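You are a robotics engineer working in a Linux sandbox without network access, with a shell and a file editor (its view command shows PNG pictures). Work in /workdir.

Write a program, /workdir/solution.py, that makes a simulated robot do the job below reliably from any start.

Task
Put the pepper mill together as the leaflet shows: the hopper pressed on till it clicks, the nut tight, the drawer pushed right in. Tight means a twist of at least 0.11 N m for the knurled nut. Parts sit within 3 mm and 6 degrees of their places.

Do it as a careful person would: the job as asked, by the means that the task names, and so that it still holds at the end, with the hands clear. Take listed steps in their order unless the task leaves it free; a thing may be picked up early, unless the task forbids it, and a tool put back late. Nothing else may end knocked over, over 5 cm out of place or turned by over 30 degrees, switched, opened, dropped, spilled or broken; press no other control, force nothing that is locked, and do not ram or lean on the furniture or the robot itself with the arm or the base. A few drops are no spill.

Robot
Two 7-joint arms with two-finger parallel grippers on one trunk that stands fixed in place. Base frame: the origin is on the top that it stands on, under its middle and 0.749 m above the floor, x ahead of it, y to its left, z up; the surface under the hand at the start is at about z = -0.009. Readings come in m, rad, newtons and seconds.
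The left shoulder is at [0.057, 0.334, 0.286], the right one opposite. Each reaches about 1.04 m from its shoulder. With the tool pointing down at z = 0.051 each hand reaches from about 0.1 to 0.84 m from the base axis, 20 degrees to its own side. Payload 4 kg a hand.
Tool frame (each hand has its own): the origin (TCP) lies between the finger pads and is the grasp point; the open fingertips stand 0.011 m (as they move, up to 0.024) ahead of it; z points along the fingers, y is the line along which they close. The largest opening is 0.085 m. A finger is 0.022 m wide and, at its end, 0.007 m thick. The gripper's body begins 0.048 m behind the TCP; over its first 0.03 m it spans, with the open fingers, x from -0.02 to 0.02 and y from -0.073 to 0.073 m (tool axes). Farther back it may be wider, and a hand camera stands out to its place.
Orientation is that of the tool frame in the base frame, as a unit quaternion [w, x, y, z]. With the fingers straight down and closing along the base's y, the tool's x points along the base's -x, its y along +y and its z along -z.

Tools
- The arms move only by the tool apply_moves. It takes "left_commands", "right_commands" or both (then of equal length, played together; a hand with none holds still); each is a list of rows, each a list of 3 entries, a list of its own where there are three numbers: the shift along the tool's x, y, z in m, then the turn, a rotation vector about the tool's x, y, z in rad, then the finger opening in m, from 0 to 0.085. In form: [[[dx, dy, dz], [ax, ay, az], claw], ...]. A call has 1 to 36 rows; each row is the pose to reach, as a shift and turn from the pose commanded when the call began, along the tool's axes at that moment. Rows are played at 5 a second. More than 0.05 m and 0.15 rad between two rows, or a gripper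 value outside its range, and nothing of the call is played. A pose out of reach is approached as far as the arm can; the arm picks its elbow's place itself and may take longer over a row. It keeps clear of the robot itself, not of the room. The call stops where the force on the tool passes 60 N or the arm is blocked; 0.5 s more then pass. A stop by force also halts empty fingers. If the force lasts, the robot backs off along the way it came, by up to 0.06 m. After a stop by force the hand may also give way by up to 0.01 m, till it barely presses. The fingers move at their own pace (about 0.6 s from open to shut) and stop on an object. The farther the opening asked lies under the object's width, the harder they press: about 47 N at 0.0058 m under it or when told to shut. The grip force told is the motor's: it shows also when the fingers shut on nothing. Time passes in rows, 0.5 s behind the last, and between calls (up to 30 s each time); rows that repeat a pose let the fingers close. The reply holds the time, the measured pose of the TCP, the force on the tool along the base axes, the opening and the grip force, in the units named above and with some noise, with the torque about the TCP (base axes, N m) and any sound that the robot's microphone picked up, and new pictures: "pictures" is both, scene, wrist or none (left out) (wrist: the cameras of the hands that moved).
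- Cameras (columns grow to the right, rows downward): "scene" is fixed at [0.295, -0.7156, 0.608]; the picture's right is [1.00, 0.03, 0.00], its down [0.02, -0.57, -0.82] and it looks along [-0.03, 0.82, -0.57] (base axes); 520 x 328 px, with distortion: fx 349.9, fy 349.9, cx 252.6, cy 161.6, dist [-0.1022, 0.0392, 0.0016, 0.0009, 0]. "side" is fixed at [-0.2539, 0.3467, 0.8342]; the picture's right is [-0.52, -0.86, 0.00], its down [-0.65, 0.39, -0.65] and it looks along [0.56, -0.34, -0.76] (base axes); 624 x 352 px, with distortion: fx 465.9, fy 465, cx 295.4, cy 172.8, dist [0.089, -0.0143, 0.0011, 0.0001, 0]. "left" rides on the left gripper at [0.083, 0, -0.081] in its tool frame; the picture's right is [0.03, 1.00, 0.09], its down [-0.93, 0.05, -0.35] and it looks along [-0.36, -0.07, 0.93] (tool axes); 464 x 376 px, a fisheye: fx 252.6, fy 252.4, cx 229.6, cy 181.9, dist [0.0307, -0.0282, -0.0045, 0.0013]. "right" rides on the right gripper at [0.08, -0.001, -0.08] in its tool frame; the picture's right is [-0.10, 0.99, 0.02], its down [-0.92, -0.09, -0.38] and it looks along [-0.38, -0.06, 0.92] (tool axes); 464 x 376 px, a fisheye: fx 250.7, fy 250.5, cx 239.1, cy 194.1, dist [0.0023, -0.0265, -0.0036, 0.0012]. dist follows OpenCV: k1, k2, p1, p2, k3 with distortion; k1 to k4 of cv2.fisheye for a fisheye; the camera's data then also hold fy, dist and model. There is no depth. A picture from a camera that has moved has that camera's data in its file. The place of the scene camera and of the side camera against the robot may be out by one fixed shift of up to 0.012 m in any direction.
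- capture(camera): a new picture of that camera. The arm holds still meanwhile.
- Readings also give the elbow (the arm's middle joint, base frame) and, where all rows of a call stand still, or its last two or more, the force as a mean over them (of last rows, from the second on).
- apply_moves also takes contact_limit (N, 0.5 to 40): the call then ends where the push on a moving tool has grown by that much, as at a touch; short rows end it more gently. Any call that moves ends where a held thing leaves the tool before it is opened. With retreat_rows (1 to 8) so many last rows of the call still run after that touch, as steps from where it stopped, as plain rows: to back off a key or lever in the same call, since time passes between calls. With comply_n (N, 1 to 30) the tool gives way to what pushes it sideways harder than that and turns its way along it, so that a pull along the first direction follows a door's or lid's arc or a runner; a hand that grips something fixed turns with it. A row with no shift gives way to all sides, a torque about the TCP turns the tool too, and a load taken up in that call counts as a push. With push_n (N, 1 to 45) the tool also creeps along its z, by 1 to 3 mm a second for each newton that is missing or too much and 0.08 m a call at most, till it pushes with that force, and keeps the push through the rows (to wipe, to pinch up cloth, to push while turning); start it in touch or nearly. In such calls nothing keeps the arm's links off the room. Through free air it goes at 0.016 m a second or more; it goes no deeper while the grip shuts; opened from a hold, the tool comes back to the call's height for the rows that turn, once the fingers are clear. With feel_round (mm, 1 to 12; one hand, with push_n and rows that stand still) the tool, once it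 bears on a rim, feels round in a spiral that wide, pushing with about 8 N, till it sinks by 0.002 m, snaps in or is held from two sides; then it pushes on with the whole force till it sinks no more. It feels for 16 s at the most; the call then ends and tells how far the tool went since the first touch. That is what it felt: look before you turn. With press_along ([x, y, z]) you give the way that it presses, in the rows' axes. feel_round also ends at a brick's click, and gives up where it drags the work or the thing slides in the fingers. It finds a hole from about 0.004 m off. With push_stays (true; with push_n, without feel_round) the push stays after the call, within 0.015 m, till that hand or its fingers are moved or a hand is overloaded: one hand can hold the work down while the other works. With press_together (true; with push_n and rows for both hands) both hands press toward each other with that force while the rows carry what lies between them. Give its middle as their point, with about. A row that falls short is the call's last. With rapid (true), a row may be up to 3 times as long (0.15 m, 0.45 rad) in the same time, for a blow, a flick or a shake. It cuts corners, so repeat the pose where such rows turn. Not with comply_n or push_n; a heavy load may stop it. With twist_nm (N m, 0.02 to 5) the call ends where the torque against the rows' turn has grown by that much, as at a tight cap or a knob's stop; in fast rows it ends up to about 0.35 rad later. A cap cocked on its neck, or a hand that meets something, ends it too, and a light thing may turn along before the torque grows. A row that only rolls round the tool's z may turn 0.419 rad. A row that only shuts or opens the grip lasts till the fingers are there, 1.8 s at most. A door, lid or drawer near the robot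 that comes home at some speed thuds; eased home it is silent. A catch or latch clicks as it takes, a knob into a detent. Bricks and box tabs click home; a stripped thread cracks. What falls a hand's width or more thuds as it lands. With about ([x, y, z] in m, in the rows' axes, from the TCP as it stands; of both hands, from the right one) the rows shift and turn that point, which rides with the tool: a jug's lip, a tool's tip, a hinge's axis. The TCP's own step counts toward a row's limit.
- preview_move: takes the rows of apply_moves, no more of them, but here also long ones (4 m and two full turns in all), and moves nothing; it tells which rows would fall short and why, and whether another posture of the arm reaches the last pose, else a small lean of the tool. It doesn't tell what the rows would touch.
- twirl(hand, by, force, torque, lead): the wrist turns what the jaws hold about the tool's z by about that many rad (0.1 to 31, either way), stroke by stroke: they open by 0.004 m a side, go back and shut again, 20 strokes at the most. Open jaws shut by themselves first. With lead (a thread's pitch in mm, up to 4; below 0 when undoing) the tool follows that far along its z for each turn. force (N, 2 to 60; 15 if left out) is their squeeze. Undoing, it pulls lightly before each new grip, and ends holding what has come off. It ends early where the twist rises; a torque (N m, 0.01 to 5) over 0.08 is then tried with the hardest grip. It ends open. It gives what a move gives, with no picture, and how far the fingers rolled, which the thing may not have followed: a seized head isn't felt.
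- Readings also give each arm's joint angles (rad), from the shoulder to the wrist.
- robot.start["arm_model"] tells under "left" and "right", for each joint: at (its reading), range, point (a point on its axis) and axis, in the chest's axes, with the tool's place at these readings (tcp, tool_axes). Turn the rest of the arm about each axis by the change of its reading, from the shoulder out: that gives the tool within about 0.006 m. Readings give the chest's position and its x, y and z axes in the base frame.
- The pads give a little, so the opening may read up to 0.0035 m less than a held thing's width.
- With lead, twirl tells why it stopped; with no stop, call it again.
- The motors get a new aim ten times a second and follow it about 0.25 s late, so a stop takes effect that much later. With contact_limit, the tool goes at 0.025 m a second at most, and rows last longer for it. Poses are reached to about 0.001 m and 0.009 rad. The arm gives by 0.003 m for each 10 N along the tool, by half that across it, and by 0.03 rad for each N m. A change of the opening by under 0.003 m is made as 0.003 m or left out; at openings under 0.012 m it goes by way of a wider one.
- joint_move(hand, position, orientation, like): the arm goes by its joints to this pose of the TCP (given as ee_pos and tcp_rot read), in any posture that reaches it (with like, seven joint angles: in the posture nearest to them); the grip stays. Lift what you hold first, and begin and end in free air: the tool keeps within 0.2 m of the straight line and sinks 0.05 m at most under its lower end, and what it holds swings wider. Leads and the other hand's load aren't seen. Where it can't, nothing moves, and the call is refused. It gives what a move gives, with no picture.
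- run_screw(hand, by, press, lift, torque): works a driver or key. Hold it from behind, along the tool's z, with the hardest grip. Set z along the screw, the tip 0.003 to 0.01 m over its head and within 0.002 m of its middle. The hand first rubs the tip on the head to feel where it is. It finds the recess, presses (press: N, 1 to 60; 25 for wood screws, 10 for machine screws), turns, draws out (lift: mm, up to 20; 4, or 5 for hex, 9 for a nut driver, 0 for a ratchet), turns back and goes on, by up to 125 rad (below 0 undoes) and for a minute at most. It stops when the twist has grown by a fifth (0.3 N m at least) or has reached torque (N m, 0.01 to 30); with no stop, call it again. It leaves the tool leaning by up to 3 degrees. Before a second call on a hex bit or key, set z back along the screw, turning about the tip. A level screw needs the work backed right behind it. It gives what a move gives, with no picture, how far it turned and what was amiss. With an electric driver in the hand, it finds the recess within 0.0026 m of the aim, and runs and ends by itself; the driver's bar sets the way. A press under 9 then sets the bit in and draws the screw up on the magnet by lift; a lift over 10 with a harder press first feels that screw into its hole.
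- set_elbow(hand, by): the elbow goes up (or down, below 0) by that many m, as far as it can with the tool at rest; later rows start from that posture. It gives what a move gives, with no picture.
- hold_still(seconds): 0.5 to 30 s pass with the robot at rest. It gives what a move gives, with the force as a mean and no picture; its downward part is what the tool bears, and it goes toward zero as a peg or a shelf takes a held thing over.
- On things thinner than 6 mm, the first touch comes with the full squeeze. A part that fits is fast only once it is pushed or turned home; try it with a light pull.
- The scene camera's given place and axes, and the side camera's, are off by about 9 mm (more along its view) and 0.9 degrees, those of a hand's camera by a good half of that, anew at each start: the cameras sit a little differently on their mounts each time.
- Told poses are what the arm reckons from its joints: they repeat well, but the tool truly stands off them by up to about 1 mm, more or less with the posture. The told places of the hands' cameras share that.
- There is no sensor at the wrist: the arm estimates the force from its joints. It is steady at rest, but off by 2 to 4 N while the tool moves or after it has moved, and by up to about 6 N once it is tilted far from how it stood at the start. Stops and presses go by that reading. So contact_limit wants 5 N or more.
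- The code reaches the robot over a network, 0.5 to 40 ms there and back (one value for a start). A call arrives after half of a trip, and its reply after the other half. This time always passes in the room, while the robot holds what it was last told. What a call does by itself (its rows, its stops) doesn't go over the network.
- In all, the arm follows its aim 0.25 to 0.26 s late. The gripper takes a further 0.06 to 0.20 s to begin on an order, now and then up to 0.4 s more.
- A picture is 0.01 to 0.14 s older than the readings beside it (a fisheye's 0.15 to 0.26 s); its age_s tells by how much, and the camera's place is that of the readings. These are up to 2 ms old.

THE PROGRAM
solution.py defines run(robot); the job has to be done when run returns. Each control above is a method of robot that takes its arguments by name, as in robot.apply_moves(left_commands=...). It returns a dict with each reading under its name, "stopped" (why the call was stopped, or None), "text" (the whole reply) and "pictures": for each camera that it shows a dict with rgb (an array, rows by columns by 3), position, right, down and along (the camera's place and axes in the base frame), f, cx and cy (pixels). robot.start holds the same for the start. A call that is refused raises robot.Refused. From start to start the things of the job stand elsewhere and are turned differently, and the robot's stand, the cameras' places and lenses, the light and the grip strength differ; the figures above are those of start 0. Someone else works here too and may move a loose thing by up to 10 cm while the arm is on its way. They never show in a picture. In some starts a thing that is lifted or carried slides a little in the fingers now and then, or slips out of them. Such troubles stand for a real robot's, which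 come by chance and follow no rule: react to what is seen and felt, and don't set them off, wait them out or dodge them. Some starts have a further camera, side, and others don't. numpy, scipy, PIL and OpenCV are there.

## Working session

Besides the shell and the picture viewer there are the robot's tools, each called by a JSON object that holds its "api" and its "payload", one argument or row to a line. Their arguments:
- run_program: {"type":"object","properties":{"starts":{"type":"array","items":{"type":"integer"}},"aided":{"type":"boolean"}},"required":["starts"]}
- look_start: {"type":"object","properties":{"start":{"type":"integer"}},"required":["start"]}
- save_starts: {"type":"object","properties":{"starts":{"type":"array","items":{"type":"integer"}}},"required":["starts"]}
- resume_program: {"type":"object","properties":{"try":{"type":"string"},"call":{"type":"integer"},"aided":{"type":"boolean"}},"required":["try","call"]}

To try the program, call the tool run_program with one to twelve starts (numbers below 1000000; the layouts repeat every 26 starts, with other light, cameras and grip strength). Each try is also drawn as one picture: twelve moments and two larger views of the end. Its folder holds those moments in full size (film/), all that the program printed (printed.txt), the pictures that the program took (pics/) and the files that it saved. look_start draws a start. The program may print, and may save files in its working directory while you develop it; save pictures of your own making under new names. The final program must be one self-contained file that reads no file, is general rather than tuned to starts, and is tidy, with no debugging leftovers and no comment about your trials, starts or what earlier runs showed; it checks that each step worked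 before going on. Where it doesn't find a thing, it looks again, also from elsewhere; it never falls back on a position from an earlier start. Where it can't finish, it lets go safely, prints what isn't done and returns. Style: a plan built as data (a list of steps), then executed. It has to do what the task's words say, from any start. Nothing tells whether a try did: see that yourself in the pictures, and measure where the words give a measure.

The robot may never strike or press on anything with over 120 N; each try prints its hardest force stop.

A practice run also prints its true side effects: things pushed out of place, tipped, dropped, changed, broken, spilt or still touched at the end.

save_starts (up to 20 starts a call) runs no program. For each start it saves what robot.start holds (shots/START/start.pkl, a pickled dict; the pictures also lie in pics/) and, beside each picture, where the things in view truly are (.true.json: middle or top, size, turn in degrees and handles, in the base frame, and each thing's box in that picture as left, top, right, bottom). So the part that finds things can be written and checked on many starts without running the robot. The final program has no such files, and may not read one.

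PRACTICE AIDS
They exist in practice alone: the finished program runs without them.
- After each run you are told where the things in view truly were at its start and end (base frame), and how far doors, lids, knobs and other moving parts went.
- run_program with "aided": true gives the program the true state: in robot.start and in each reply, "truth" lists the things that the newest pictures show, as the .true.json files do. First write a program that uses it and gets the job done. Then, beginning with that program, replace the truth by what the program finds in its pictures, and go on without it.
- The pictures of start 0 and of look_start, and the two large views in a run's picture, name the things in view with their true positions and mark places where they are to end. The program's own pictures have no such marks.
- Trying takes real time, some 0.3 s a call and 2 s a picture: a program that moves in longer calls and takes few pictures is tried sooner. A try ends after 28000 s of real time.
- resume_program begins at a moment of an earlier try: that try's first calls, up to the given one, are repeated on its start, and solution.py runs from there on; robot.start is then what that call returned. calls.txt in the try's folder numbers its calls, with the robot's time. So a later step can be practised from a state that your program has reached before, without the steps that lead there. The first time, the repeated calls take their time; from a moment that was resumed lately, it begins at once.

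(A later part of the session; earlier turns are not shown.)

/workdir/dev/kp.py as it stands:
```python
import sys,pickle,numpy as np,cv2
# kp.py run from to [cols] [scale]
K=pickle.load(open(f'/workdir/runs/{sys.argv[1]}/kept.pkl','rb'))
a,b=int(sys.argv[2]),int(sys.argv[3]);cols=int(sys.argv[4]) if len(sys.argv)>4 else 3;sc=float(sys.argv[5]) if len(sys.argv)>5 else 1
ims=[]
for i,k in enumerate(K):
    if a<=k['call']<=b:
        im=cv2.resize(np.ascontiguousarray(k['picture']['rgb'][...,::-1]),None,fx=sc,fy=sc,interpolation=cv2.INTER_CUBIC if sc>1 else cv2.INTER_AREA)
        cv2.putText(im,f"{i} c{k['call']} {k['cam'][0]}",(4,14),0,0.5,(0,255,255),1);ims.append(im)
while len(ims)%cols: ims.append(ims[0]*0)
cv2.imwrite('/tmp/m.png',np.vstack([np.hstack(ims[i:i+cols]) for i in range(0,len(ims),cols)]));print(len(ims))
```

```bash
cd /workdir && cat dev/src/70_steps.py
```

```text
# ---------------------------------------------------------------------------- the steps

DRAWER_OUT, DRAWER_LET_GO, DRAWER_HOME = 88, 34, 5.5  # its middle's distance from the mill's axis, mm
THREADING = [(77, -4, 0.15), (68, -4, 0.15), (68, 3, 0.15), (66, 3, 0.0), (56, 0, 0.0),
             (DRAWER_LET_GO, 0, 0.0)]  # the drawer's way in: that distance, the shift aside and the turn
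THREAD, SQUARE = 12.5, 7.5  # their lengths on the spindle, mm
NUT_TIGHT = 133.5  # the tight nut's foot over the mill's, mm
SEARCH = np.vstack([np.zeros(3), level(around(6)), 2 * level(around(8))]) * MM


class Assembler(Handler):
    """The steps of the job. Each checks its own result and raises a Setback if that is amiss."""

    def survey(self):
        scene, views = self.scene, []
        for arm in self.rig.arms:
            arm.nudge(max(0.01, SAFE_HEIGHT - arm.tool[2, 3]) * UP)
        for arm, (x, y, heading) in itertools.product(self.rig.arms, STATIONS):
            with contextlib.suppress(Setback):
                axes = hand_axes(heading * arm.side, 0.18, heading * arm.side)
                self.go(arm, pose((x, y * arm.side, SAFE_HEIGHT), axes))
                views.append(self.look(arm))
        scene.study(views)
        for frame in list(scene.places.values()):
            if tones_at(views, place_of(frame))[1] < 1.3:
                views = views + self.tour(lambda arm: self.opposite_viewpoints(arm, place_of(frame), HIGH))
        if views is not scene.overview:
            scene.study(views)

    def find_parts(self):
        for form in ON_THE_TABLE:
            self.locate(form.part)
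        self.scene.clutter = Clutter(self.scene.overview, self.scene.table, self.scene.solids())

    def feel_table(self):
        scene = self.scene
        spots, costs = self.free_spots(0.02)
        costs = [costs + self.upright_strain(arm, spots, 0.03) + 2 * length(spots - place_of(scene.places[CASE]))
                 for arm in self.rig.arms]
        side, index = np.unravel_index(np.argmin(costs), np.shape(costs))
        arm, spot = self.rig.arms[side], spots[index]
        tools = pose(spot + fingertips(0) * UP, hand_axes(around(12)))
        tool = tools[self.strain(arm, tools, 0).argmin()]
        self.go(arm, shifted(tool, 0.1 * UP))
        if tones_at([self.look(arm)], spot + disc(0, 0, 5, 15, 25))[0][:, BARE].mean() < 0.8:
            self.barred[arm] += list(tools)
            raise Setback("something lies where the table was to be felt")
        arm.fingers(0)
        arm.line(shifted(tool, 0.035 * UP), 0.02)
        arm.creep(shifted(tool, -0.025 * UP), 0.003)
        if not self.rig.reply["stopped"] or arm.tool[2, 3] > tool[2, 3] + 0.02:
            raise Setback("the table was not felt where it was seen")
        note("table", scene.table, arm.tool[2, 3] - fingertips(0))  # DEBUG
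        scene.set_table(arm.tool[2, 3] - fingertips(0))
        arm.nudge(0.1 * UP, 0.02)

    def sight_mill(self, views):
        """Measures the case in fresh views."""
        scene, before = self.scene, self.scene.places[CASE]
        merit = scene.track(CASE, views[-1:]) if views else 0
        shift = length(place_of(scene.places[CASE] - before))
        doubtful = not merit or merit < 0.3 and shift > 0.004
        if doubtful:
            scene.lost[CASE] = before
            self.find(CASE)
        if doubtful or shift > 0.012:
            raise Setback("the case was not where it had been seen")
        scene.places[CASE] = scene.pinpoint(CASE, scene.places[CASE], views, learn=len(views) > 1)[0]
        check(self, CASE)  # DEBUG
        return views

    def find_front(self):
        """Looks at the four faces of the case; tells whether it is clear which has the drawer's opening."""
        scene = self.scene
        top, faces = place_of(scene.in_mill(z=80)), yaw_of(scene.places[CASE]) + around(4)
        views = self.sight_mill(self.tour(lambda arm: [
            min((self.viewpoint(arm, top + 0.07 * level(face + turn), face + turn) for turn in (0, 0.4, -0.4)),
                key=FIRST) for face in faces]))
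        shades = [scene.lintel_shade(scene.in_mill(turn=turn), views) for turn in around(4)]
        note("shades", shades)  # DEBUG
        fronts = [turn for turn, shade in zip(around(4), shades) if (shade or 0) > 0.25]
        fronts = fronts or [turn for turn, shade in zip(around(4), shades) if shade is None]
        if len(fronts) == 1:
            scene.places[CASE] = scene.in_mill(turn=fronts[0])
            scene.mounted = {kind: spun(pose(), -fronts[0]) @ seat for kind, seat in scene.mounted.items()}
        check(self, CASE)  # DEBUG
        return len(fronts) == 1

    def post_poses(self, worker, spot, but=()):
        """Poses in which the other hand's shut fingers stand in the way of the crank, and their strain."""
        size, helper = self.scene.size, self.rig.other(worker)
        toward, lean, roll = (grid.ravel() for grid in np.meshgrid(around(24), (1.2, 1.35, 1.5), around(4)))
        tools = pose(spot + (141 * UP - 47 * level(toward)) * MM * size, hand_axes(toward + roll, lean, toward))
        tools = tools @ pose(-fingertips(0) * UP)
        over = pose(spot + 0.16 * size * UP, hand_axes(bearing(spot - worker.shoulder)))
        sweep = worker.solids(over, 0.08) + [rod(place_of(over) + 0.068 * UP, place_of(over) + 0.2 * UP, 0.105)]
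        strain = np.maximum(self.strain(helper, tools, 0, (*but, CASE), sweep),
                            self.strain(helper, shifted(tools, 0.06 * UP), 0, (*but, CASE)))
        return tools, strain + 0.3 * np.abs(np.sin(roll))

    def lane_strain(self, frames, but):
        """For poses of the case, the strain of sliding the drawer in."""
        size, grip = self.scene.size, DRAWER.grips[0]
        stations = np.outer((DRAWER_OUT, DRAWER_HOME + 20, DRAWER_OUT + 35), (MM * size, 0, 0))
        lane = frames[:, None] @ pose(stations + 0.01 * UP)
        holds = np.array([grip.holds(size, -lean)[0] for lean in (0.3, 0.45, 0.6)])
        strain = np.array([self.strain(arm, lane[:, :, None] @ holds, 0.075, but) for arm in self.rig.arms])
        strain = (strain[:, :, :2].max(2) + strain[:, :, 2].clip(None, 3)).min((0, 2))
        solids = self.scene.solids(*but) + [self.scene.clutter]
        gap = clearance(solids, self.scene.points_of(DRAWER, lane[:, 0]), 0)
        return strain + 8 * (1 - ramp(gap, 0, 0.02))

    def work_places(self):
        """Poses of the case at which the job can be done, with their costs and workers; its own is first."""
        scene, arms, spindle = self.scene, self.rig.arms, self.locate(SPINDLE)
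        here, gone = scene.places[CASE], (CASE, RING, HOPPER, LID, CRANK, NUT)
        spots, costs = self.free_spots(0.066 * scene.size, [CASE])
        costs = np.r_[-1.5, costs + 3 * length(spots - place_of(here))]
        spots = np.vstack([place_of(here), spots])
        from_spindle = length(spots - place_of(scene.places[spindle])) + 0.04 * (spindle is STAND)
        costs += 2 * ramp(spots[:, 0], 0.25, 0.1) + 20 * ramp(from_spindle, 0.14, 0.11)
        for form, frame in scene.places.items():  # a part that is hard to reach needs room round it
            if form in gone[1:]:
                nearness = ramp(length(spots - place_of(frame)), 0.16, 0.11)
                costs += nearness * self.awkwardness(form, frame[None]) / 3
        upright = np.array([sum(self.upright_strain(arm, spots, z, gone) for z in (0.06, 0.11, 0.21))
                            for arm in arms])
        holds = np.vstack([spindle.grips[0].holds(scene.size, lean) for lean in (0, 0.3, -0.3)])
        taking = [[self.strain(arm, scene.places[spindle] @ holds, 0.026, [spindle, CASE]).min()] for arm in arms]
        costs += 0.5 * (upright + taking).min(0).clip(None, 18) + 0.05 * upright.max(0)
        options = []
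        for index in [0, *1 + np.argsort((costs + upright.min(0))[1:])[:60]]:
            both = [upright[side, index] + self.post_poses(arm, spots[index], gone)[1].min()
                    for side, arm in enumerate(arms)]
            frames = pose(spots[index], about(2, yaw_of(here) + around(16 if index else 1)))
            total = costs[index] + min(both) + self.lane_strain(frames, (*gone, DRAWER))
            options += [(frame, cost, arms[np.argmin(both)]) for frame, cost in zip(frames, total)]
            BREAK[tuple(spots[index][:2])] = np.array([costs[index], upright[np.argmin(both), index], min(both) - upright[np.argmin(both), index], total.min() - costs[index] - min(both)])  # DEBUG
        return options[:1] + sorted(options[1:], key=SECOND)[:150]

    def stand_case(self):
        """Sees to it that the case stands where both hands can work on it."""
        if self.locate(CASE) is not CASE:
            self.turn_up(self.locate(CASE))
            raise Setback("the case had fallen over")
        for moves in range(3):
            front_known = self.find_front()
            options = self.work_places()
            note("places", [(o[0][:2, 3], round(float(yaw_of(o[0])), 2), round(o[1], 2), o[2].name) for o in options[:2]])  # DEBUG
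            _, cost, self.worker = options[0]
            frames, costs, _ = map(np.array, zip(*options[1:]))
            if front_known and cost < costs.min() + moves:
                return
            if self.fetch(CASE, lambda: (frames[:, None], costs - costs.min())):
                self.put_down(self.held.goal)
            elif front_known and cost < OUT / 2:
                return
        raise Setback("there is no place to work on the case")

    def pick_for_mill(self, kind, route):
        """Picks a part up so that it can follow a route in the mill; if need be, by way of a handier place."""
        for _ in range(6):
            form = self.locate(kind)
            leans = LEANS if form in (STAND, SPINDLE, DRAWER) else STEEP_LEANS if kind is SPINDLE else [0.0]
            if form is not kind and kind is not SPINDLE:
                self.turn_up(form)
            elif self.fetch_or_shift(form, lambda: (route(), 0.0), leans):
                return
        raise Setback(f"there is no way to take the {kind.name} to the mill")

    def way_down(self, kind):
        """For each of many turns, a part's poses over the mill and in its seat."""
        heights = (100 if kind is SPINDLE else 160, kind.seat + 12)
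        return np.stack([self.scene.in_mill(z=z, turn=around(24)) for z in heights], 1)

    def look_past_load(self):
        view = self.look(self.held.arm)
        self.sight_load(view)
        return view.without(self.scene.points_of(self.held.kind, self.held.frame))

    def hover(self):
        """Brings the held part over the mill and returns its turn.

        The case is measured from two sides; one is enough for the lid, whose hole is wide.
        """
        hold, arm, turns, views = self.held, self.held.arm, around(24), []
        tools = self.way_down(hold.kind) @ hold.tool
        strain = self.strain(arm, tools, arm.width + 0.012, [CASE]).max(1)
        sweep = ndimage.maximum_filter1d(strain, 9 if hold.kind is CRANK else 1, mode="wrap")
        last = (sweep + 0.5 * np.roll(strain, 12).clip(None, 3)).argmin()
        first = (strain + 1.5 * np.cos(turns - turns[last])).argmin()
        note("hover", round(sweep[last], 2), round(strain[first], 2), first, last)  # DEBUG
        if strain[last] > OUT / 2:
            raise Setback(f"the {arm.name} hand cannot reach the mill")
        for index in [last] if hold.kind is LID else dict.fromkeys((first, last)):
            self.go(arm, self.way_down(hold.kind)[index, 0] @ hold.tool)
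            views.append(self.look_past_load())
        self.sight_mill(views)
        return turns[last]

    def lower_into_seat(self, tries):
        """Lowers the held part at one (shift, turn) after another till it sinks to its seat."""
        scene, hold, arm, kind = self.scene, self.held, self.held.arm, self.held.kind

        def tool(height):
            return shifted(scene.in_mill(z=height, turn=turn) @ hold.tool, shift)

        def proud():
            return (arm.tool - tool(kind.seat))[2, 3] / MM

        leeway, shoulders = kind.leeway, []
        for count, (shift, turn) in enumerate(tries):
            arm.line(tool(kind.entry + 14), 0.012)
            if not arm.is_at(tool(kind.entry + 14), 0.006, 0.05):
                raise Setback(f"the {arm.name} hand did not get over the mill")
            for gap in (9, 6, 4, 3, kind.seat - 6 - kind.entry):
                if arm.creep(tool(kind.entry + gap), 0.005 if gap > 0 else 0.002):
                    break
            note("lower", kind.name, shift * 1000, round(turn, 2), round(proud(), 1), (arm.tool - tool(0))[:2, 3] * 1000, arm.reading("contact_force"))  # DEBUG
            if kind is NUT and not count:
                leeway = proud() - 2
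            if kind not in (CRANK, NUT) and proud() > leeway and (proud() < leeway + 8 or count % 4 == 1):
                self.sight_load(self.look(arm))
            if proud() < leeway:
                return turn
            if kind is CRANK:
                shoulders.append(proud() - THREAD * (proud() > SQUARE + THREAD / 2))
                leeway = np.percentile(shoulders, 75) - SQUARE + kind.leeway
            arm.nudge((tool(kind.entry + 12) - arm.tool)[2, 3] * UP, 0.008)
        raise Setback(f"the {kind.name} did not go into its seat")

    def mount(self, kind):
        """Puts a part on the mill's axis."""
        scene = self.scene
        if not self.held:
            if kind is SPINDLE and self.work_places()[0][1] > 12:
                self.stand_case()
            self.pick_for_mill(kind, lambda: self.way_down(kind)[::2])
            self.held.tries = 9 if kind is SPINDLE else 1
        arm, turn = self.held.arm, self.hover()
        self.rig.heard = ""
        if kind is CRANK:
            turn = self.lower_into_seat((np.zeros(3), turn + 0.1 * step) for step in range(-9, 10))
        else:  # the nut's rim is set on the spindle's tip first, to feel how high that is
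            shifts = [0.006 * arm.tool[:3, 1]] * (kind is NUT) + list(kind.play * SEARCH)
            self.lower_into_seat((shift, turn) for shift in shifts)
        self.let_go()
        scene.mounted[kind] = spun(pose(kind.seat * MM * scene.size * UP), turn)
        arm.nudge((scene.in_mill(z=205) - arm.tool)[2, 3] * UP, 0.015)

    def over_mill(self, height, opening):
        """The worker's upright poses with the fingertips at a height over the mill's foot, and their strain."""
        tools = pose(place_of(self.scene.in_mill(z=height)) + fingertips(opening) * UP, hand_axes(around(12)))
        return tools, self.strain(self.worker, tools, opening, [CASE])

    def sight_from_above(self):
        tools, strain = self.over_mill(204, WIDE_OPEN)
        first = (strain[:6] + strain[6:]).argmin()
        viewpoints = [(strain[index], tools[index]) for index in (first, first + 6)]
        return self.sight_mill(self.tour(lambda arm: viewpoints, [self.worker]))

    def touch_from_above(self, height, opening):
< truncated lines 265-284 >
...07)
        for force in (15, 25, 35, 45):
            if not clicked():
                self.worker.rest(12, push_n=force)
                note("press", force, self.rig.heard, self.worker.tool[2, 3] * 1000, self.worker.width * 1000)  # DEBUG
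        self.worker.nudge(0.07 * UP, 0.015)
        if not clicked():
            raise Setback("the hopper did not click")

    def sight_crank(self):
        """Measures the case and the way that the crank points."""
        scene, views, found = self.scene, self.sight_from_above(), []
        knob = CRANK.patches[0][0] * scene.size
        for turn, droop in itertools.product(around(24), (0.05, 0.2)):
            guess = scene.in_mill(z=CRANK.seat + 1, turn=turn) @ pose(axes=about(1, droop))
            if min(tones_at([view], carry(guess, knob))[0][:, BARE].mean() for view in views) < 0.5:
                frame, support = scene.fit(CRANK.shape, guess, views, 0.008, free=(3, 4, 5))
                found.append((frame, support * tones_at(views, carry(frame, knob))[0][:, WARM].mean()))
        frame, merit = max(found, key=SECOND, default=(None, 0))
        note("crank", sorted(round(s, 2) for _, s in found)[::-1][:6], found and np.degrees([yaw_of(frame), tilt_of(frame)]))  # DEBUG
        if merit < 0.12:
            raise Setback("the crank is not seen on the mill")
        scene.mounted[CRANK] = np.linalg.inv(scene.places[CASE]) @ frame
        return frame

    def round_nut(self, tool):
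        """Sets the worker's open fingers round the nut."""
        self.go(self.worker, shifted(tool, 0.035 * UP), alone=False)
        self.worker.fingers(0.034)
        self.worker.home_in(tool)
        if not self.worker.is_at(tool, 0.003, 0.04):
            raise Setback("the fingers did not get down to the nut")

    def screw_down(self):
        """Turns the nut till the torque has been reached twice over."""
        scene, arm = self.scene, self.worker
        height, tight = NUT.seat + 2.5, 0
        for _ in range(8):
            middle = place_of(scene.in_mill(z=height)) + fingertips(0.0215) * UP
            self.round_nut(pose(middle, hand_axes(bearing(middle - arm.shoulder))))
            start = arm.tool
            stop = str(self.rig.call("twirl", hand=arm.name, by=12, force=20, torque=0.22, lead=1.0)["stopped"])
            note("twirl", stop, self.rig.reply.get("fingers rolled"), (arm.tool - start)[:3, 3] * 1000, arm.tool[:2, 2], self.rig.heard)  # DEBUG
            height = max(height + (arm.tool - start)[2, 3] / MM, NUT_TIGHT + 2)
            tight = tight + 1 if "torque" in stop else 0
            arm.fingers(0.034)
            arm.nudge(0.05 * UP, 0.015)
            if tight == 2 or "nothing" in stop:
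                return tight == 2
            scene.track(CASE, [self.look(arm)])
        return False

    def tighten_nut(self):
        """Screws the nut down while the other hand keeps the crank from turning along."""
        scene, arm, helper = self.scene, self.worker, self.rig.other(self.worker)
        if NUT not in scene.mounted:
            self.mount(NUT)
        crank = self.sight_crank()
        posts, strain = self.post_poses(arm, place_of(scene.places[CASE]))
        ahead = (yaw_of(crank) - bearing(-posts[:, :3, 2])) % (2 * np.pi)
        strain += 0.05 * ahead + 4 * (np.abs(wrap(ahead)) < 0.6)
        note("post", strain.min(), posts[strain.argmin()][:3, 2:].T.round(2).tolist(), helper.solve(posts[strain.argmin()]))  # DEBUG
        if strain.min() > OUT / 2:
            raise Setback("no hand can hold the crank")
        if abs(wrap(ahead[strain.argmin()])) < 0.6:
            self.turn_spindle(1.5 - wrap(ahead[strain.argmin()]))
        post = posts[strain.argmin()]
        helper.fingers(0)
        self.go(helper, shifted(post, 0.05 * UP))
        self.barred[helper].append(post)
        try:
            helper.home_in(post)
            tight = self.screw_down()
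        finally:
            self.park(arm)
            helper.nudge(0.006 * level(bearing(post[:3, 2]) + np.pi / 2) - 0.01 * post[:3, 2], 0.006)
            helper.nudge(0.05 * UP, 0.015)
        proud = self.touch_from_above(NUT_TIGHT + 18, 0)
        arm.nudge(0.05 * UP, 0.015)
        if proud < -4 and not tight:
            scene.lost[NUT] = scene.places[CASE] @ scene.mounted.pop(NUT)
        if proud > 3 or not tight:
            raise Setback("the nut did not come down tight")

    def turn_spindle(self, turn):
        """Turns the crank by way of the nut, and leaves it in the middle of its play on the square."""
        arm, play = self.worker, np.copysign(0.087, turn)
        turns = np.r_[np.linspace(0, turn + play, int(abs(turn + play) / 0.13) + 2), [turn + play] * 3, turn]
        runs = spun(self.over_mill(NUT_TIGHT + 4, 0.0215)[0][:, None], -turns)
        wraps_round = np.ptp(arm.solve(runs)[0][..., 6], axis=1) > 4
        run = runs[(self.strain(arm, runs, 0.034, [CASE]).max(1) + OUT * wraps_round).argmin()]
        self.park(self.rig.other(arm))
        self.round_nut(run[0])
        arm.fingers(0.0215 * self.scene.size - 0.007)
        arm.follow(run[1:])
        arm.fingers(0.034)
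        arm.nudge(0.05 * UP, 0.015)
        self.scene.mounted[CRANK] = spun(pose(), turn) @ self.scene.mounted[CRANK]

    def point_crank(self, at_least):
        """Turns the crank, at least so many times, till it points as on the leaflet."""
        if NUT not in self.scene.mounted:
            raise Setback("there is no nut to turn the crank by")
        for count in range(5):
            turn = wrap(-yaw_of(self.sight_crank()) + yaw_of(self.scene.places[CASE]) + np.pi / 2)
            if count >= at_least and abs(turn) < 0.04:
                return
            self.turn_spindle(turn)
        raise Setback("the crank does not point as on the leaflet")

    def sight_front(self):
        """Measures the case from the front."""
        target, front = place_of(self.scene.in_mill(100, 70)), yaw_of(self.scene.places[CASE])
        return self.sight_mill(self.tour(lambda arm: sorted(
            (self.viewpoint(arm, target, front + turn) for turn in (0, 0.5, -0.5, 1.0, -1.0)), key=FIRST)[:2]))

    def sight_drawer(self):
        """Notes where the drawer is in the case, if it is; returns how far it stands out, in mm."""
        scene, views = self.scene, self.sight_front()
        lane = carry(scene.places[CASE], np.mgrid[49:104:5, -20:21:40, 0:1].T[0] * MM * scene.size)
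        covered = 5 * np.cumprod(tones_at(views, lane)[0][..., WARM].min(0) > 0.5).sum()
        found = [scene.fit(DRAWER_FRONT, scene.in_mill(DRAWER_HOME + covered + x, DRAWER.seat), views, 0.004,
                           blockers=scene.solids_of(CASE)[2:3]) for x in (0, 4, 8, 12)]
        frame, support = max(found, key=SECOND)
        seat = np.linalg.inv(scene.places[CASE]) @ frame
        note("drawer", covered, [round(s, 2) for _, s in found], place_of(seat) * 1000 / scene.size, scene.lintel_shade(scene.places[CASE], views))  # DEBUG
        if covered:
            inside = covered < 50 and (DRAWER in scene.mounted or support > 0.2 and abs(seat[1, 3]) < 0.004)
        else:
            inside = (scene.lintel_shade(scene.places[CASE], views) or 0) < 0.2 or support > 0.33
        if inside:
            scene.forget(DRAWER)
            scene.mounted[DRAWER] = seat
        elif DRAWER in scene.mounted:
            scene.lost[DRAWER] = scene.places[CASE] @ scene.mounted.pop(DRAWER)
            raise Setback("the drawer is not seen in the case")
        return seat[0, 3] / MM - DRAWER_HOME * scene.size

    def check_case(self):
        """Makes sure, looking past the held part, that the case stands where it did."""
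        scene = self.scene
        frame, support = scene.fit(MILL.shape, scene.places[CASE], [self.look_past_load()], 0.003,
                                   blockers=scene.solids_of(CASE)[3:])
        note("still there", support, place_of(frame - scene.places[CASE]) * 1000)  # DEBUG
        if support < 0.15 or length(place_of(frame - scene.places[CASE])) > 0.005:
            raise Setback("the case has moved")

    def drawer_tool(self, x, z, y=0.0, turn=0.0):
        """The tool's pose with the held drawer in its lane (in mm), turned about a rear corner."""
        corner = pose(np.array([-35, 28.4, 0]) * MM * self.scene.size)
        frame = self.scene.in_mill(x, DRAWER.seat + z) @ pose((0, y * MM, 0))
        return spun(frame @ corner, turn) @ np.linalg.inv(corner) @ self.held.tool

    def thread_drawer(self):
        """Sets the held drawer's rear on the sill and works it in, one corner first."""
        arm, tool = self.held.arm, self.drawer_tool
        arm.home_in(tool(78, 7, *THREADING[0][1:]))
        arm.creep(tool(78, -3, *THREADING[0][1:]), 0.001, 6)
        floor = (arm.tool - tool(78, 0))[2, 3] / MM + 0.8
        note("floor", floor, self.rig.reply["stopped"] is not None)  # DEBUG
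        for x, y, turn in THREADING:
            if arm.creep(tool(x, floor, y, turn), 0.003, 10):
                raise Setback("the drawer does not slide in")

    def insert_drawer(self):
        """Slides the drawer as far into the case as the fingers can follow."""
        scene = self.scene
        if DRAWER in scene.lost:
            self.sight_drawer()
        if DRAWER in scene.mounted:
            return
        self.locate(DRAWER)
        lane_strain = functools.partial(self.lane_strain, but=(CASE, DRAWER))
        if lane_strain(scene.places[CASE][None]) > 12:
            self.shove(CASE, yaw_of(scene.places[CASE]) + around(4), lane_strain)
            self.find(CASE)
        views = self.sight_front()
        note("front", scene.lintel_shade(scene.places[CASE], views))  # DEBUG
        if (scene.lintel_shade(scene.places[CASE], views) or 1) < 0.15:
            self.find_front()
        self.pick_for_mill(DRAWER, lambda: np.array([[scene.in_mill(x, DRAWER.seat + z) for x, z in (
            (DRAWER_OUT, 110), (DRAWER_OUT, 0), (DRAWER_LET_GO, 0))]]))
        hold, arm = self.held, self.held.arm
        self.go(arm, self.drawer_tool(DRAWER_OUT, 110))
        self.check_case()
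        self.go(arm, self.drawer_tool(DRAWER_OUT, 12))
        self.look_past_load()
        try:
            self.thread_drawer()
        except Setback:
            if len(arm.load):
                arm.line(self.drawer_tool(DRAWER_OUT, 1), 0.005)
            raise
        self.let_go()
        scene.mounted[DRAWER] = np.linalg.inv(scene.places[CASE]) @ hold.frame
        arm.nudge(0.03 * scene.places[CASE][:3, 0] - 0.04 * arm.tool[:3, 2], 0.012)

    def push_drawer(self):
        """Pushes the drawer home by its knob, with shut fingers."""
        scene = self.scene
        self.insert_drawer()
        out = self.sight_drawer()
        if out < 1.5:
            return
        lean, roll = (grid.ravel() for grid in np.meshgrid((0.3, 0.45, 0.6, 0.8), around(4)))
        pushes = pose(axes=hand_axes(roll, lean, np.pi)) @ pose(-fingertips(0) * UP)
        tools = np.array([scene.in_mill(x, 25) @ pushes for x in (68, 115)])
        strain = np.array([self.strain(arm, tools, 0, [CASE], scene.solids_of(CASE)[2:3]).max(0)
                           + length(place_of(arm.tool - scene.places[CASE])) for arm in self.rig.arms])
        strain += 2 * np.abs(lean - 0.6) + 0.3 * np.abs(np.cos(roll))
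        side, index = np.unravel_index(strain.argmin(), strain.shape)
        arm, push = self.rig.arms[side], pushes[index]
        arm.fingers(0)
        self.go(arm, scene.in_mill(82 + out, 25) @ push)
        if out > 31:  # so far out it sags, and its rear catches: the knob is first lifted from below
            for x, z in ((82 + out, 10), (58 + out, 9), (54 + out, 16), (80, 16), (105, 25)):
                arm.creep(scene.in_mill(x, z) @ push, 0.003, 15)
        arm.creep(scene.in_mill(63, 25) @ push, 0.003, 15)
        note("pushed", bool(self.rig.reply["stopped"]), arm.reading("contact_force"), self.rig.heard)  # DEBUG
        arm.nudge(0.025 * scene.places[CASE][:3, 0], 0.01)
        if self.sight_drawer() > 1.5:
            raise Setback("the drawer is not right in")

    def withdraw(self):
        if self.held:
            self.held.tries = 0
        self.free_hands()
        for arm in sorted(self.rig.arms, key=lambda arm: -arm.tool[2, 3]):
            self.park(arm)


# ---------------------------------------------------------------------------- the plan

@dataclass
class Step:
    """What is to be the case afterward, the action that brings it about, and its arguments."""
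    aim: str
    action: callable
    arguments: tuple = ()
    tries: int = 12
    vital: bool = True  # whether the later steps depend on it


PLAN = [
    Step("the table surveyed", Assembler.survey, tries=3),
    Step("the parts found", Assembler.find_parts, tries=4),
    Step("the table's height felt", Assembler.feel_table),
    Step("the case in reach of both hands", Assembler.stand_case),
    Step("the spindle in the case", Assembler.mount, (SPINDLE,)),
    Step("the burr ring in the case", Assembler.mount, (RING,)),
    Step("the hopper on the case", Assembler.mount, (HOPPER,)),
    Step("the hopper clicked home", Assembler.press_hopper, tries=6, vital=False),
    Step("the lid on the hopper", Assembler.mount, (LID,)),
    Step("the crank on the spindle's square", Assembler.mount, (CRANK,)),
    Step("the crank seen on the spindle", Assembler.sight_crank, tries=2, vital=False),
    Step("the nut on the thread", Assembler.mount, (NUT,)),
    Step("the nut tight", Assembler.tighten_nut, tries=9, vital=False),
    Step("the crank pointing as on the leaflet", Assembler.point_crank, (1,), tries=3, vital=False),
    Step("the drawer in its opening", Assembler.insert_drawer),
    Step("the drawer right in", Assembler.push_drawer, tries=6, vital=False),
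    Step("the crank still pointing that way", Assembler.point_crank, (0,), tries=3),
]
FINISH = Step("the hands clear", Assembler.withdraw)


def carry_out(assembler, step):
    """Tries a step till it has worked; tells whether it has."""
    for attempt in range(step.tries):
        try:
            note("==", step.aim, assembler.rig.readings["time"], CALLS[0])  # DEBUG
            if attempt:
                assembler.free_hands()
            step.action(assembler, *step.arguments)
            return True
        except Exception as setback:  # whatever goes wrong, the hands must still be brought clear
            print(f"{step.aim}: {setback}")
            if not isinstance(setback, Setback): note("CRASH", traceback.format_exc()); print("CRASH")  # DEBUG
            note("!!", setback)  # DEBUG
    return False


def run(robot):
    assembler, left = Assembler(robot), [*PLAN, FINISH]
    for step in PLAN:
        if carry_out(assembler, step):
            left.remove(step)
        elif step.vital:
            break
    if carry_out(assembler, FINISH):
        left.remove(FINISH)
    print("Not done: " + "; ".join(step.aim for step in left) if left else "The pepper mill is put together.")
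```

```bash
cd /workdir && cat dev/ev.sh dev/lg.sh dev/off.py; sed -n 280,288p dev/src/60_hands.py; dev/ev.sh 070_start116 | cut -c1-170 | head -60
```

```text
#!/bin/bash
# ev.sh run : events
grep -E "DROP|FOUND|  short|!! |passed its limit|blocked" /workdir/runs/$1/log.txt | grep -v "test drop\|DROP\[" | cut -c1-${2:-130} | tail -${3:-30}
#!/bin/bash
# lg.sh run from to  : condensed log between call numbers
awk -v a=${2:-0} -v b=${3:-99999} '{n=$1; gsub(/[\[\]]/,"",n); if(n+0>=a && n+0<=b || $1 !~ /^\[/) print}' /workdir/runs/$1/log.txt | grep -v 'joint_move None' | grep -Ev "${4:-XXXX}" | cut -c1-200
import pickle,sys,glob,numpy as np,cv2
sys.path.insert(0,'/workdir/dev')
for f in sorted(glob.glob('/workdir/dev/src/*.py'))+['/workdir/dev/debug.py']: exec(compile(open(f).read(),f,'exec'))
class Fake:
    def __init__(s,n=0): s.start=pickle.load(open(f'/workdir/shots/{n}/start.pkl','rb'))
def kept(run): return pickle.load(open(f'/workdir/runs/{run}/kept.pkl','rb'))
def kview(k,sc): return View(k['picture'],sc.gauge[:6] if k['cam']=='left' else sc.gauge[6:12],k['hidden'])
def kscene(k):
    A=Assembler(Fake());sc=A.scene;sc.gauge[:]=k['gauge'];sc.places={KN[n]:f for n,f in k['places'].items()};sc.mounted={KN[n]:f for n,f in k['mounted'].items()}
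    return A,sc
def state(run,n):
    S=pickle.load(open(run if '/' in run else f'/workdir/runs/{run}/states.pkl','rb'));s=S[n]
    A=Assembler(Fake());sc=A.scene;A.rig.readings.update(s['readings'])
    sc.gauge[:]=s['gauge'];sc.known=s['known'];sc.boards=[Solid(*b) for b in s['boards']]
    sc.places={KN[k]:f for k,f in s['places'].items()};sc.mounted={KN[k]:f for k,f in s['mounted'].items()}
    sc.clutter=Clutter.__new__(Clutter);sc.clutter.sides=S['clutter']['sides'];sc.clutter.gaps=np.float64(S['clutter']['gaps'])
    for a in A.rig.arms:
        if a.name==s['worker']: A.worker=a
    return A,sc
def crop(v,c,half,n=300,pts=None,g=0.75,text=''):
    u=v.project(np.array(c,float));r=half/length(np.array(c)-v.place)*v.focal[0];k=n/2/r
    M=np.array([[k,0,n/2-k*u[0]],[0,k,n/2-k*u[1]]])
    im=cv2.warpAffine(np.ascontiguousarray(v.rgb[:,:,::-1]),M,(n,n),flags=cv2.INTER_CUBIC)
    im=np.uint8(255*np.clip(im/max(1,np.percentile(im,99)),0,1)**g)
    for P,col in (pts or []):
        for q in P: cv2.circle(im,tuple(int(round(x*8)) for x in M@[q[0],q[1],1]),8,col,-1,cv2.LINE_AA,3)
    cv2.putText(im,text,(3,13),0,0.45,(0,0,255),1)
    return im
def outline(v,sc,shape,f):
    P=shape.outline(carry(np.linalg.inv(f),[v.place])[0]/sc.size)[0];u=v.project(carry(f,P*sc.size));return u[sample(v.usable,u)>0.99]
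def show(ims,cols=5,path='/tmp/m.png'):
    ims=list(ims);cols=min(cols,len(ims))
    while len(ims)%cols: ims.append(ims[0]*0)
    cv2.imwrite(path,np.vstack([np.hstack(ims[i:i+cols]) for i in range(0,len(ims),cols)]))
            if not merit:
                raise self.missed(form, "is not under the hand")
            if length(place_of(scene.places[form] - before)) > (0.005 if merit > SURE else 0.011):
                raise Setback(f"the {form.name} has been moved")
            learn = form in ON_THE_TABLE and form is not NUT
            scene.places[form] = scene.pinpoint(form, before, views + [view], learn)[0]
        check(self, form)  # DEBUG
        if first is not hold:
            self.pinch(first)
[165] !! the burr ring has been moved
[579] !! the nut did not go into its seat
[845] !! the nut did not come down tight
[914] !! the part slipped out of the right hand
[1371] !! the case was not where it had been seen
[1378] !! the drawer is not seen in the case
[1553]   short [-0.01 -0.    0.  ] [ 0. -0. -0.] [-0.6 -2.   0.3] (array([1.46, 0.56, 0.  , 0.84, 0.03, 1.5 , 1.46]), 0.5026237133
[1567]   short [0.09 0.   0.04] [0. 0. 0.] [-0.9 -1.8  0.3] (array([ 1.61,  0.69,  0.  ,  0.6 , -0.01,  1.6 , -1.01]), 0.261818121
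[1576]   short [ 0.13 -0.08  0.06] [0.   0.01 0.  ] [-1.  -1.2  0.4] (array([ 1.74,  0.72,  0.  ,  0.53, -0.04,  1.64, -0.36]), 0.
[1587]   short [-0.08  0.05  0.04] [-0. -0. -0.] [-0.9 -1.  -0.6] (array([ 1.74,  0.72,  0.  ,  0.53, -0.04,  1.64,  2.78]), 0.166
```

```bash
cd /workdir && dev/lg.sh 070_start116 380 930 "check|search|track|bias|route" | cut -c1-150 | head -120
```

```text
[384] load crank -1.9 -2.1 0.39 0.39
[390] lower crank [0. 0. 0.] -0.9 7.0 [0.32 0.15] [ 1.6 -2.7  0.6]
[397] lower crank [0. 0. 0.] -0.8 6.6 [0.21 0.45] [-0.8 -2.8 -0.4]
[404] lower crank [0. 0. 0.] -0.7 0.9 [1.19 0.14] [-1.1 -1.8 -0.1]
[406] == the crank seen on the spindle 615.8 406
[418] crank [0.26, 0.26, 0.26, 0.26, 0.15, 0.13] [106.81  10.26]
[418] == the nut on the thread 632.7 418
[418] hold nut ('right', 0.0, 21.5, 0.0) 0.0
[428]   stripes 0.0008
[428]   settle [('nut', -1, 0.15), ('nut#3', -1, 0.06)]
[428] hold nut ('right', 0.0, 21.5, 0.0) 0.0
[442] grip nut 20.9 21.5 [-0.01 -0.56  0.5 ]
[453] grip nut 20.9 21.5 [-0.12 -0.15  0.2 ]
[455] hover 0.0 0.0 13 1
[459] load nut 0.6 -0.0 0.09 0.09
[467] load nut 0.3 -0.0 0.08 0.08
[473] lower nut [-2.87  5.27 -0.01] 0.26 1.3 [ 0.2  -0.01] [ 0.  -1.7  0.3]
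[480] lower nut [0. 0. 0.] 0.26 0.2 [ 0.42 -0.14] [-0.6 -2.7 -0.7]
[487] lower nut [0.8 0.  0. ] 0.26 0.2 [ 1.02 -0.24] [-1.2 -3.1  0.3]
[494] lower nut [0.4  0.69 0.  ] 0.26 0.8 [0.42 0.76] [-1.5 -1.8 -0.6]
[501] lower nut [-0.4   0.69  0.  ] 0.26 0.7 [0.42 0.16] [-1.6 -2.1  1. ]
[508] lower nut [-0.8  0.   0. ] 0.26 0.6 [ 0.32 -0.24] [-1.  -1.7  1.1]
[515] lower nut [-0.4  -0.69  0.  ] 0.26 0.4 [0.02 0.15] [-0.6 -3.3 -0.3]
[522] lower nut [ 0.4  -0.69  0.  ] 0.26 0.1 [0.72 0.25] [-0.8 -1.6 -0.3]
[529] lower nut [1.6 0.  0. ] 0.26 0.2 [ 0.52 -0.74] [-3.5 -1.8  5.5]
[536] lower nut [1.13 1.13 0.  ] 0.26 0.6 [ 0.69 -0.48] [-1.5 -1.9  0.6]
[543] lower nut [0.  1.6 0. ] 0.26 0.9 [ 0.02 -0.04] [-0.7 -1.7  0.6]
[550] lower nut [-1.13  1.13  0.  ] 0.26 0.8 [ 0.76 -0.18] [-1.4 -2.6  0.4]
[557] lower nut [-1.6  0.   0. ] 0.26 0.6 [-0.08  0.16] [-1.4 -1.8  1.1]
[564] lower nut [-1.13 -1.13  0.  ] 0.26 0.3 [-0.04 -0.21] [-0.5 -1.7  0.3]
[571] lower nut [-0.  -1.6  0. ] 0.26 0.3 [0.32 0.16] [-2.7 -1.4  0.3]
[578] lower nut [ 1.13 -1.13  0.  ] 0.26 0.3 [ 0.29 -0.21] [-2.2 -1.4  0.2]
[579] !! the nut did not go into its seat
[579] == the nut on the thread 815.9 579
[580] hover 0.0 0.0 13 1
[586] load nut -7.1 0.0 0.06 0.04
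[592] load nut 0.7 -0.0 0.11 0.11
[598] lower nut [-2.84  5.29  0.01] 0.26 1.4 [-0.06 -0.11] [-1.5 -0.9  0.7]
[605] lower nut [0. 0. 0.] 0.26 0.9 [0.2  0.08] [-2.  -3.1  0.3]
[612] lower nut [0.8 0.  0. ] 0.26 0.7 [0.5  0.38] [-1.3 -1.9  0.5]
[619] lower nut [0.4  0.69 0.  ] 0.26 1.0 [ 0.1  -0.01] [-1.4 -2.   0.3]
[626] lower nut [-0.4   0.69  0.  ] 0.26 1.0 [0.1  0.59] [-1.7 -2.4  1.9]
[633] lower nut [-0.8  0.   0. ] 0.26 0.9 [ 0.1  -0.22] [-1.7 -2.3 -0.7]
[640] lower nut [-0.4  -0.69  0.  ] 0.26 0.9 [ 0.6  -0.23] [-1.6 -1.1  1. ]
[647] lower nut [ 0.4  -0.69  0.  ] 0.26 0.7 [ 0.3  -0.23] [-1.2 -1.  -0.2]
[654] lower nut [1.6 0.  0. ] 0.26 0.3 [0.8  0.18] [-1.8 -1.   0. ]
[661] lower nut [1.13 1.13 0.  ] 0.26 1.1 [0.97 0.45] [-1.4 -2.3  1.2]
[668] lower nut [0.  1.6 0. ] 0.26 0.7 [ 0.3  -0.02] [-1.3 -1.9  1.6]
[675] lower nut [-1.13  1.13  0.  ] 0.26 1.0 [ 0.73 -0.35] [-0.9 -2.8  0.3]
[682] lower nut [-1.6  0.   0. ] 0.26 1.0 [0.4  0.38] [-2.1 -1.4  0. ]
[689] lower nut [-1.13 -1.13  0.  ] 0.26 0.4 [ 0.13 -0.39] [-1.1 -1.8  0.9]
[696] lower nut [-0.  -1.6  0. ] 0.26 0.1 [0.9  0.18] [-0.8 -2.   0.5]
[703] lower nut [ 1.13 -1.13  0.  ] 0.26 -1.2 [0.07 0.31] [-2.1 -1.8  5.5]
[705] == the nut tight 948.3 705
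[714] crank [0.25, 0.25, 0.25, 0.25, 0.13, 0.13] [106.54   9.94]
[714] post 1.7631436563113447 [[0.96, -0.26, -0.07], [0.63, -0.31, 0.13]] (array([-1.12,  1.34,  0.  ,  1.05, -1.05, -1.05, -2.5 ]), 0.448702627854449
[737]   > twirl it turns too hard, or the strokes slip, at about 0.19 N m []  1077.5
[737] twirl it turns too hard, or the strokes slip, at about 0.19 N m 7.261 [-2.9 -6.9 -0.9] [-0.01  0.  ] 
[749]   > twirl it turns too hard, or the strokes slip, at about 0.18 N m []  1133.4
[749] twirl it turns too hard, or the strokes slip, at about 0.18 N m 3.211 [-6.5 -6.2 -0.8] [0.01 0.  ] 
[760]   > twirl it turns too hard, or the strokes slip, at about 0.18 N m []  1192.2
[760] twirl it turns too hard, or the strokes slip, at about 0.18 N m 5.411 [-6.1 -5.8 -0.4] [-0.   -0.01] 
[773] twirl None 12.008 [-10.8  -7.4   0.5] [0.02 0.  ] 
[786]   > twirl it turns too hard, or the strokes slip, at about 0.19 N m []  1327.1
[786] twirl it turns too hard, or the strokes slip, at about 0.19 N m 4.712 [-3.8 -4.3  0. ] [ 0.01 -0.  ] 
[798]   > twirl it turns too hard, or the strokes slip, at about 0.20 N m []  1384.1
[798] twirl it turns too hard, or the strokes slip, at about 0.20 N m 3.7 [-5.7 -1.2 -0.4] [0.01 0.  ] 
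[810]   > twirl it turns too hard, or the strokes slip, at about 0.19 N m []  1437.2
[810] twirl it turns too hard, or the strokes slip, at about 0.19 N m 3.264 [-4.4 -1.5  0.1] [ 0.01 -0.  ] 
[821] twirl None 12.008 [-17.1 -10.5   0.3] [ 0.01 -0.01] 
[844] touch 151.5 -7.3399352250971 None [-0.9 -2.2  2.7]
[845] !! the nut did not come down tight
[845] == the nut tight 1547.8 845
[878]   stripes 0.0031
[878]   settle [('nut', -3, 0.11), ('nut#3', -1, 0.22)]
[878] hold nut ('right', 0.65, 21.5, 1.5) 1.6
[892] hold nut ('right', 0.65, 21.5, 1.5) 1.6
[905] table felt 0.24126671116386084
[910] grip nut 21.6 21.5 [ 0.7  -0.32 -0.66]
[914]   > apply_moves stopped in row 4 (right hand): the held thing left the tool; the commanded pose is now the measured one [] thud [ 0.6  -0.49  0.
[914] !! the part slipped out of the right hand
[914] == the nut tight 1645.0 914
```

```bash
cd /workdir && for r in runs/069_* runs/070_*; do echo -n "$(basename $r): "; grep "lower nut" $r/log.txt | head -4 | sed -E 's/.*\] [-0-9.]+ ([-0-9.]+) \[.*/\1/' | tr '\n' ' '; grep "load nut" $r/log.txt | head -2 | awk '{printf " L%s/%s", $4,$6}'; echo; done; python3 dev/kp.py 070_start116 450 720 4 1.0; dev/lg.sh 070_start116 453 480 | cut -c1-220
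```

```text
069_start100: 5.4 1.7  L0.6/0.65 L-0.3/0.55
069_start101: 4.6 4.6 4.7 4.6  L1.0/0.75 L0.9/0.65
069_start102: 3.5 3.6 3.5 3.4  L-0.6/0.59 L-0.4/0.65
069_start103: 4.4 4.3 4.4 1.7  L-0.9/0.61 L-0.9/0.4
069_start104: 4.8 4.7 4.8 4.8  L0.1/0.6 L0.3/0.58
069_start105: 5.5 0.9  L0.1/0.58 L0.0/0.71
069_start106: 6.7 1.7  L0.5/0.61 L1.1/0.56
069_start107: 5.2 1.4  L2.9/0.61 L2.0/0.46
069_start108: 3.8 2.8 0.5  L0.5/0.68 L1.3/0.6
069_start109: 0.1 -6.1  L3.1/0.72 L4.6/0.48
070_start110: 5.4 1.2  L0.0/0.51 L0.2/0.55
070_start111: 4.6 4.2 4.4 1.0  L1.1/0.6 L1.4/0.42
070_start112: 
070_start113: 4.7 0.1  L0.5/0.71 L1.3/0.72
070_start114: 4.0 1.0  L1.0/0.54 L0.2/0.59
070_start115: 4.7 1.5  L-0.1/0.65 L0.0/0.6
070_start116: 1.3 0.2 0.2 0.8  L0.6/0.09 L0.3/0.08
070_start117: 4.7 -0.1  L-0.3/0.59 L0.0/0.66
070_start118: 
070_start119: 5.9 3.2  L-0.3/0.49 L-0.2/0.74
8
[453] grip nut 20.9 21.5 [-0.12 -0.15  0.2 ]
[454] bias [-0.51  0.06 -0.  ]
[455] hover 0.0 0.0 13 1
[459] load nut 0.6 -0.0 0.09 0.09
[467] load nut 0.3 -0.0 0.08 0.08
[467] track case 1 0.47 [1.22 1.17]
[473] lower nut [-2.87  5.27 -0.01] 0.26 1.3 [ 0.2  -0.01] [ 0.  -1.7  0.3]
[480] lower nut [0. 0. 0.] 0.26 0.2 [ 0.42 -0.14] [-0.6 -2.7 -0.7]
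```

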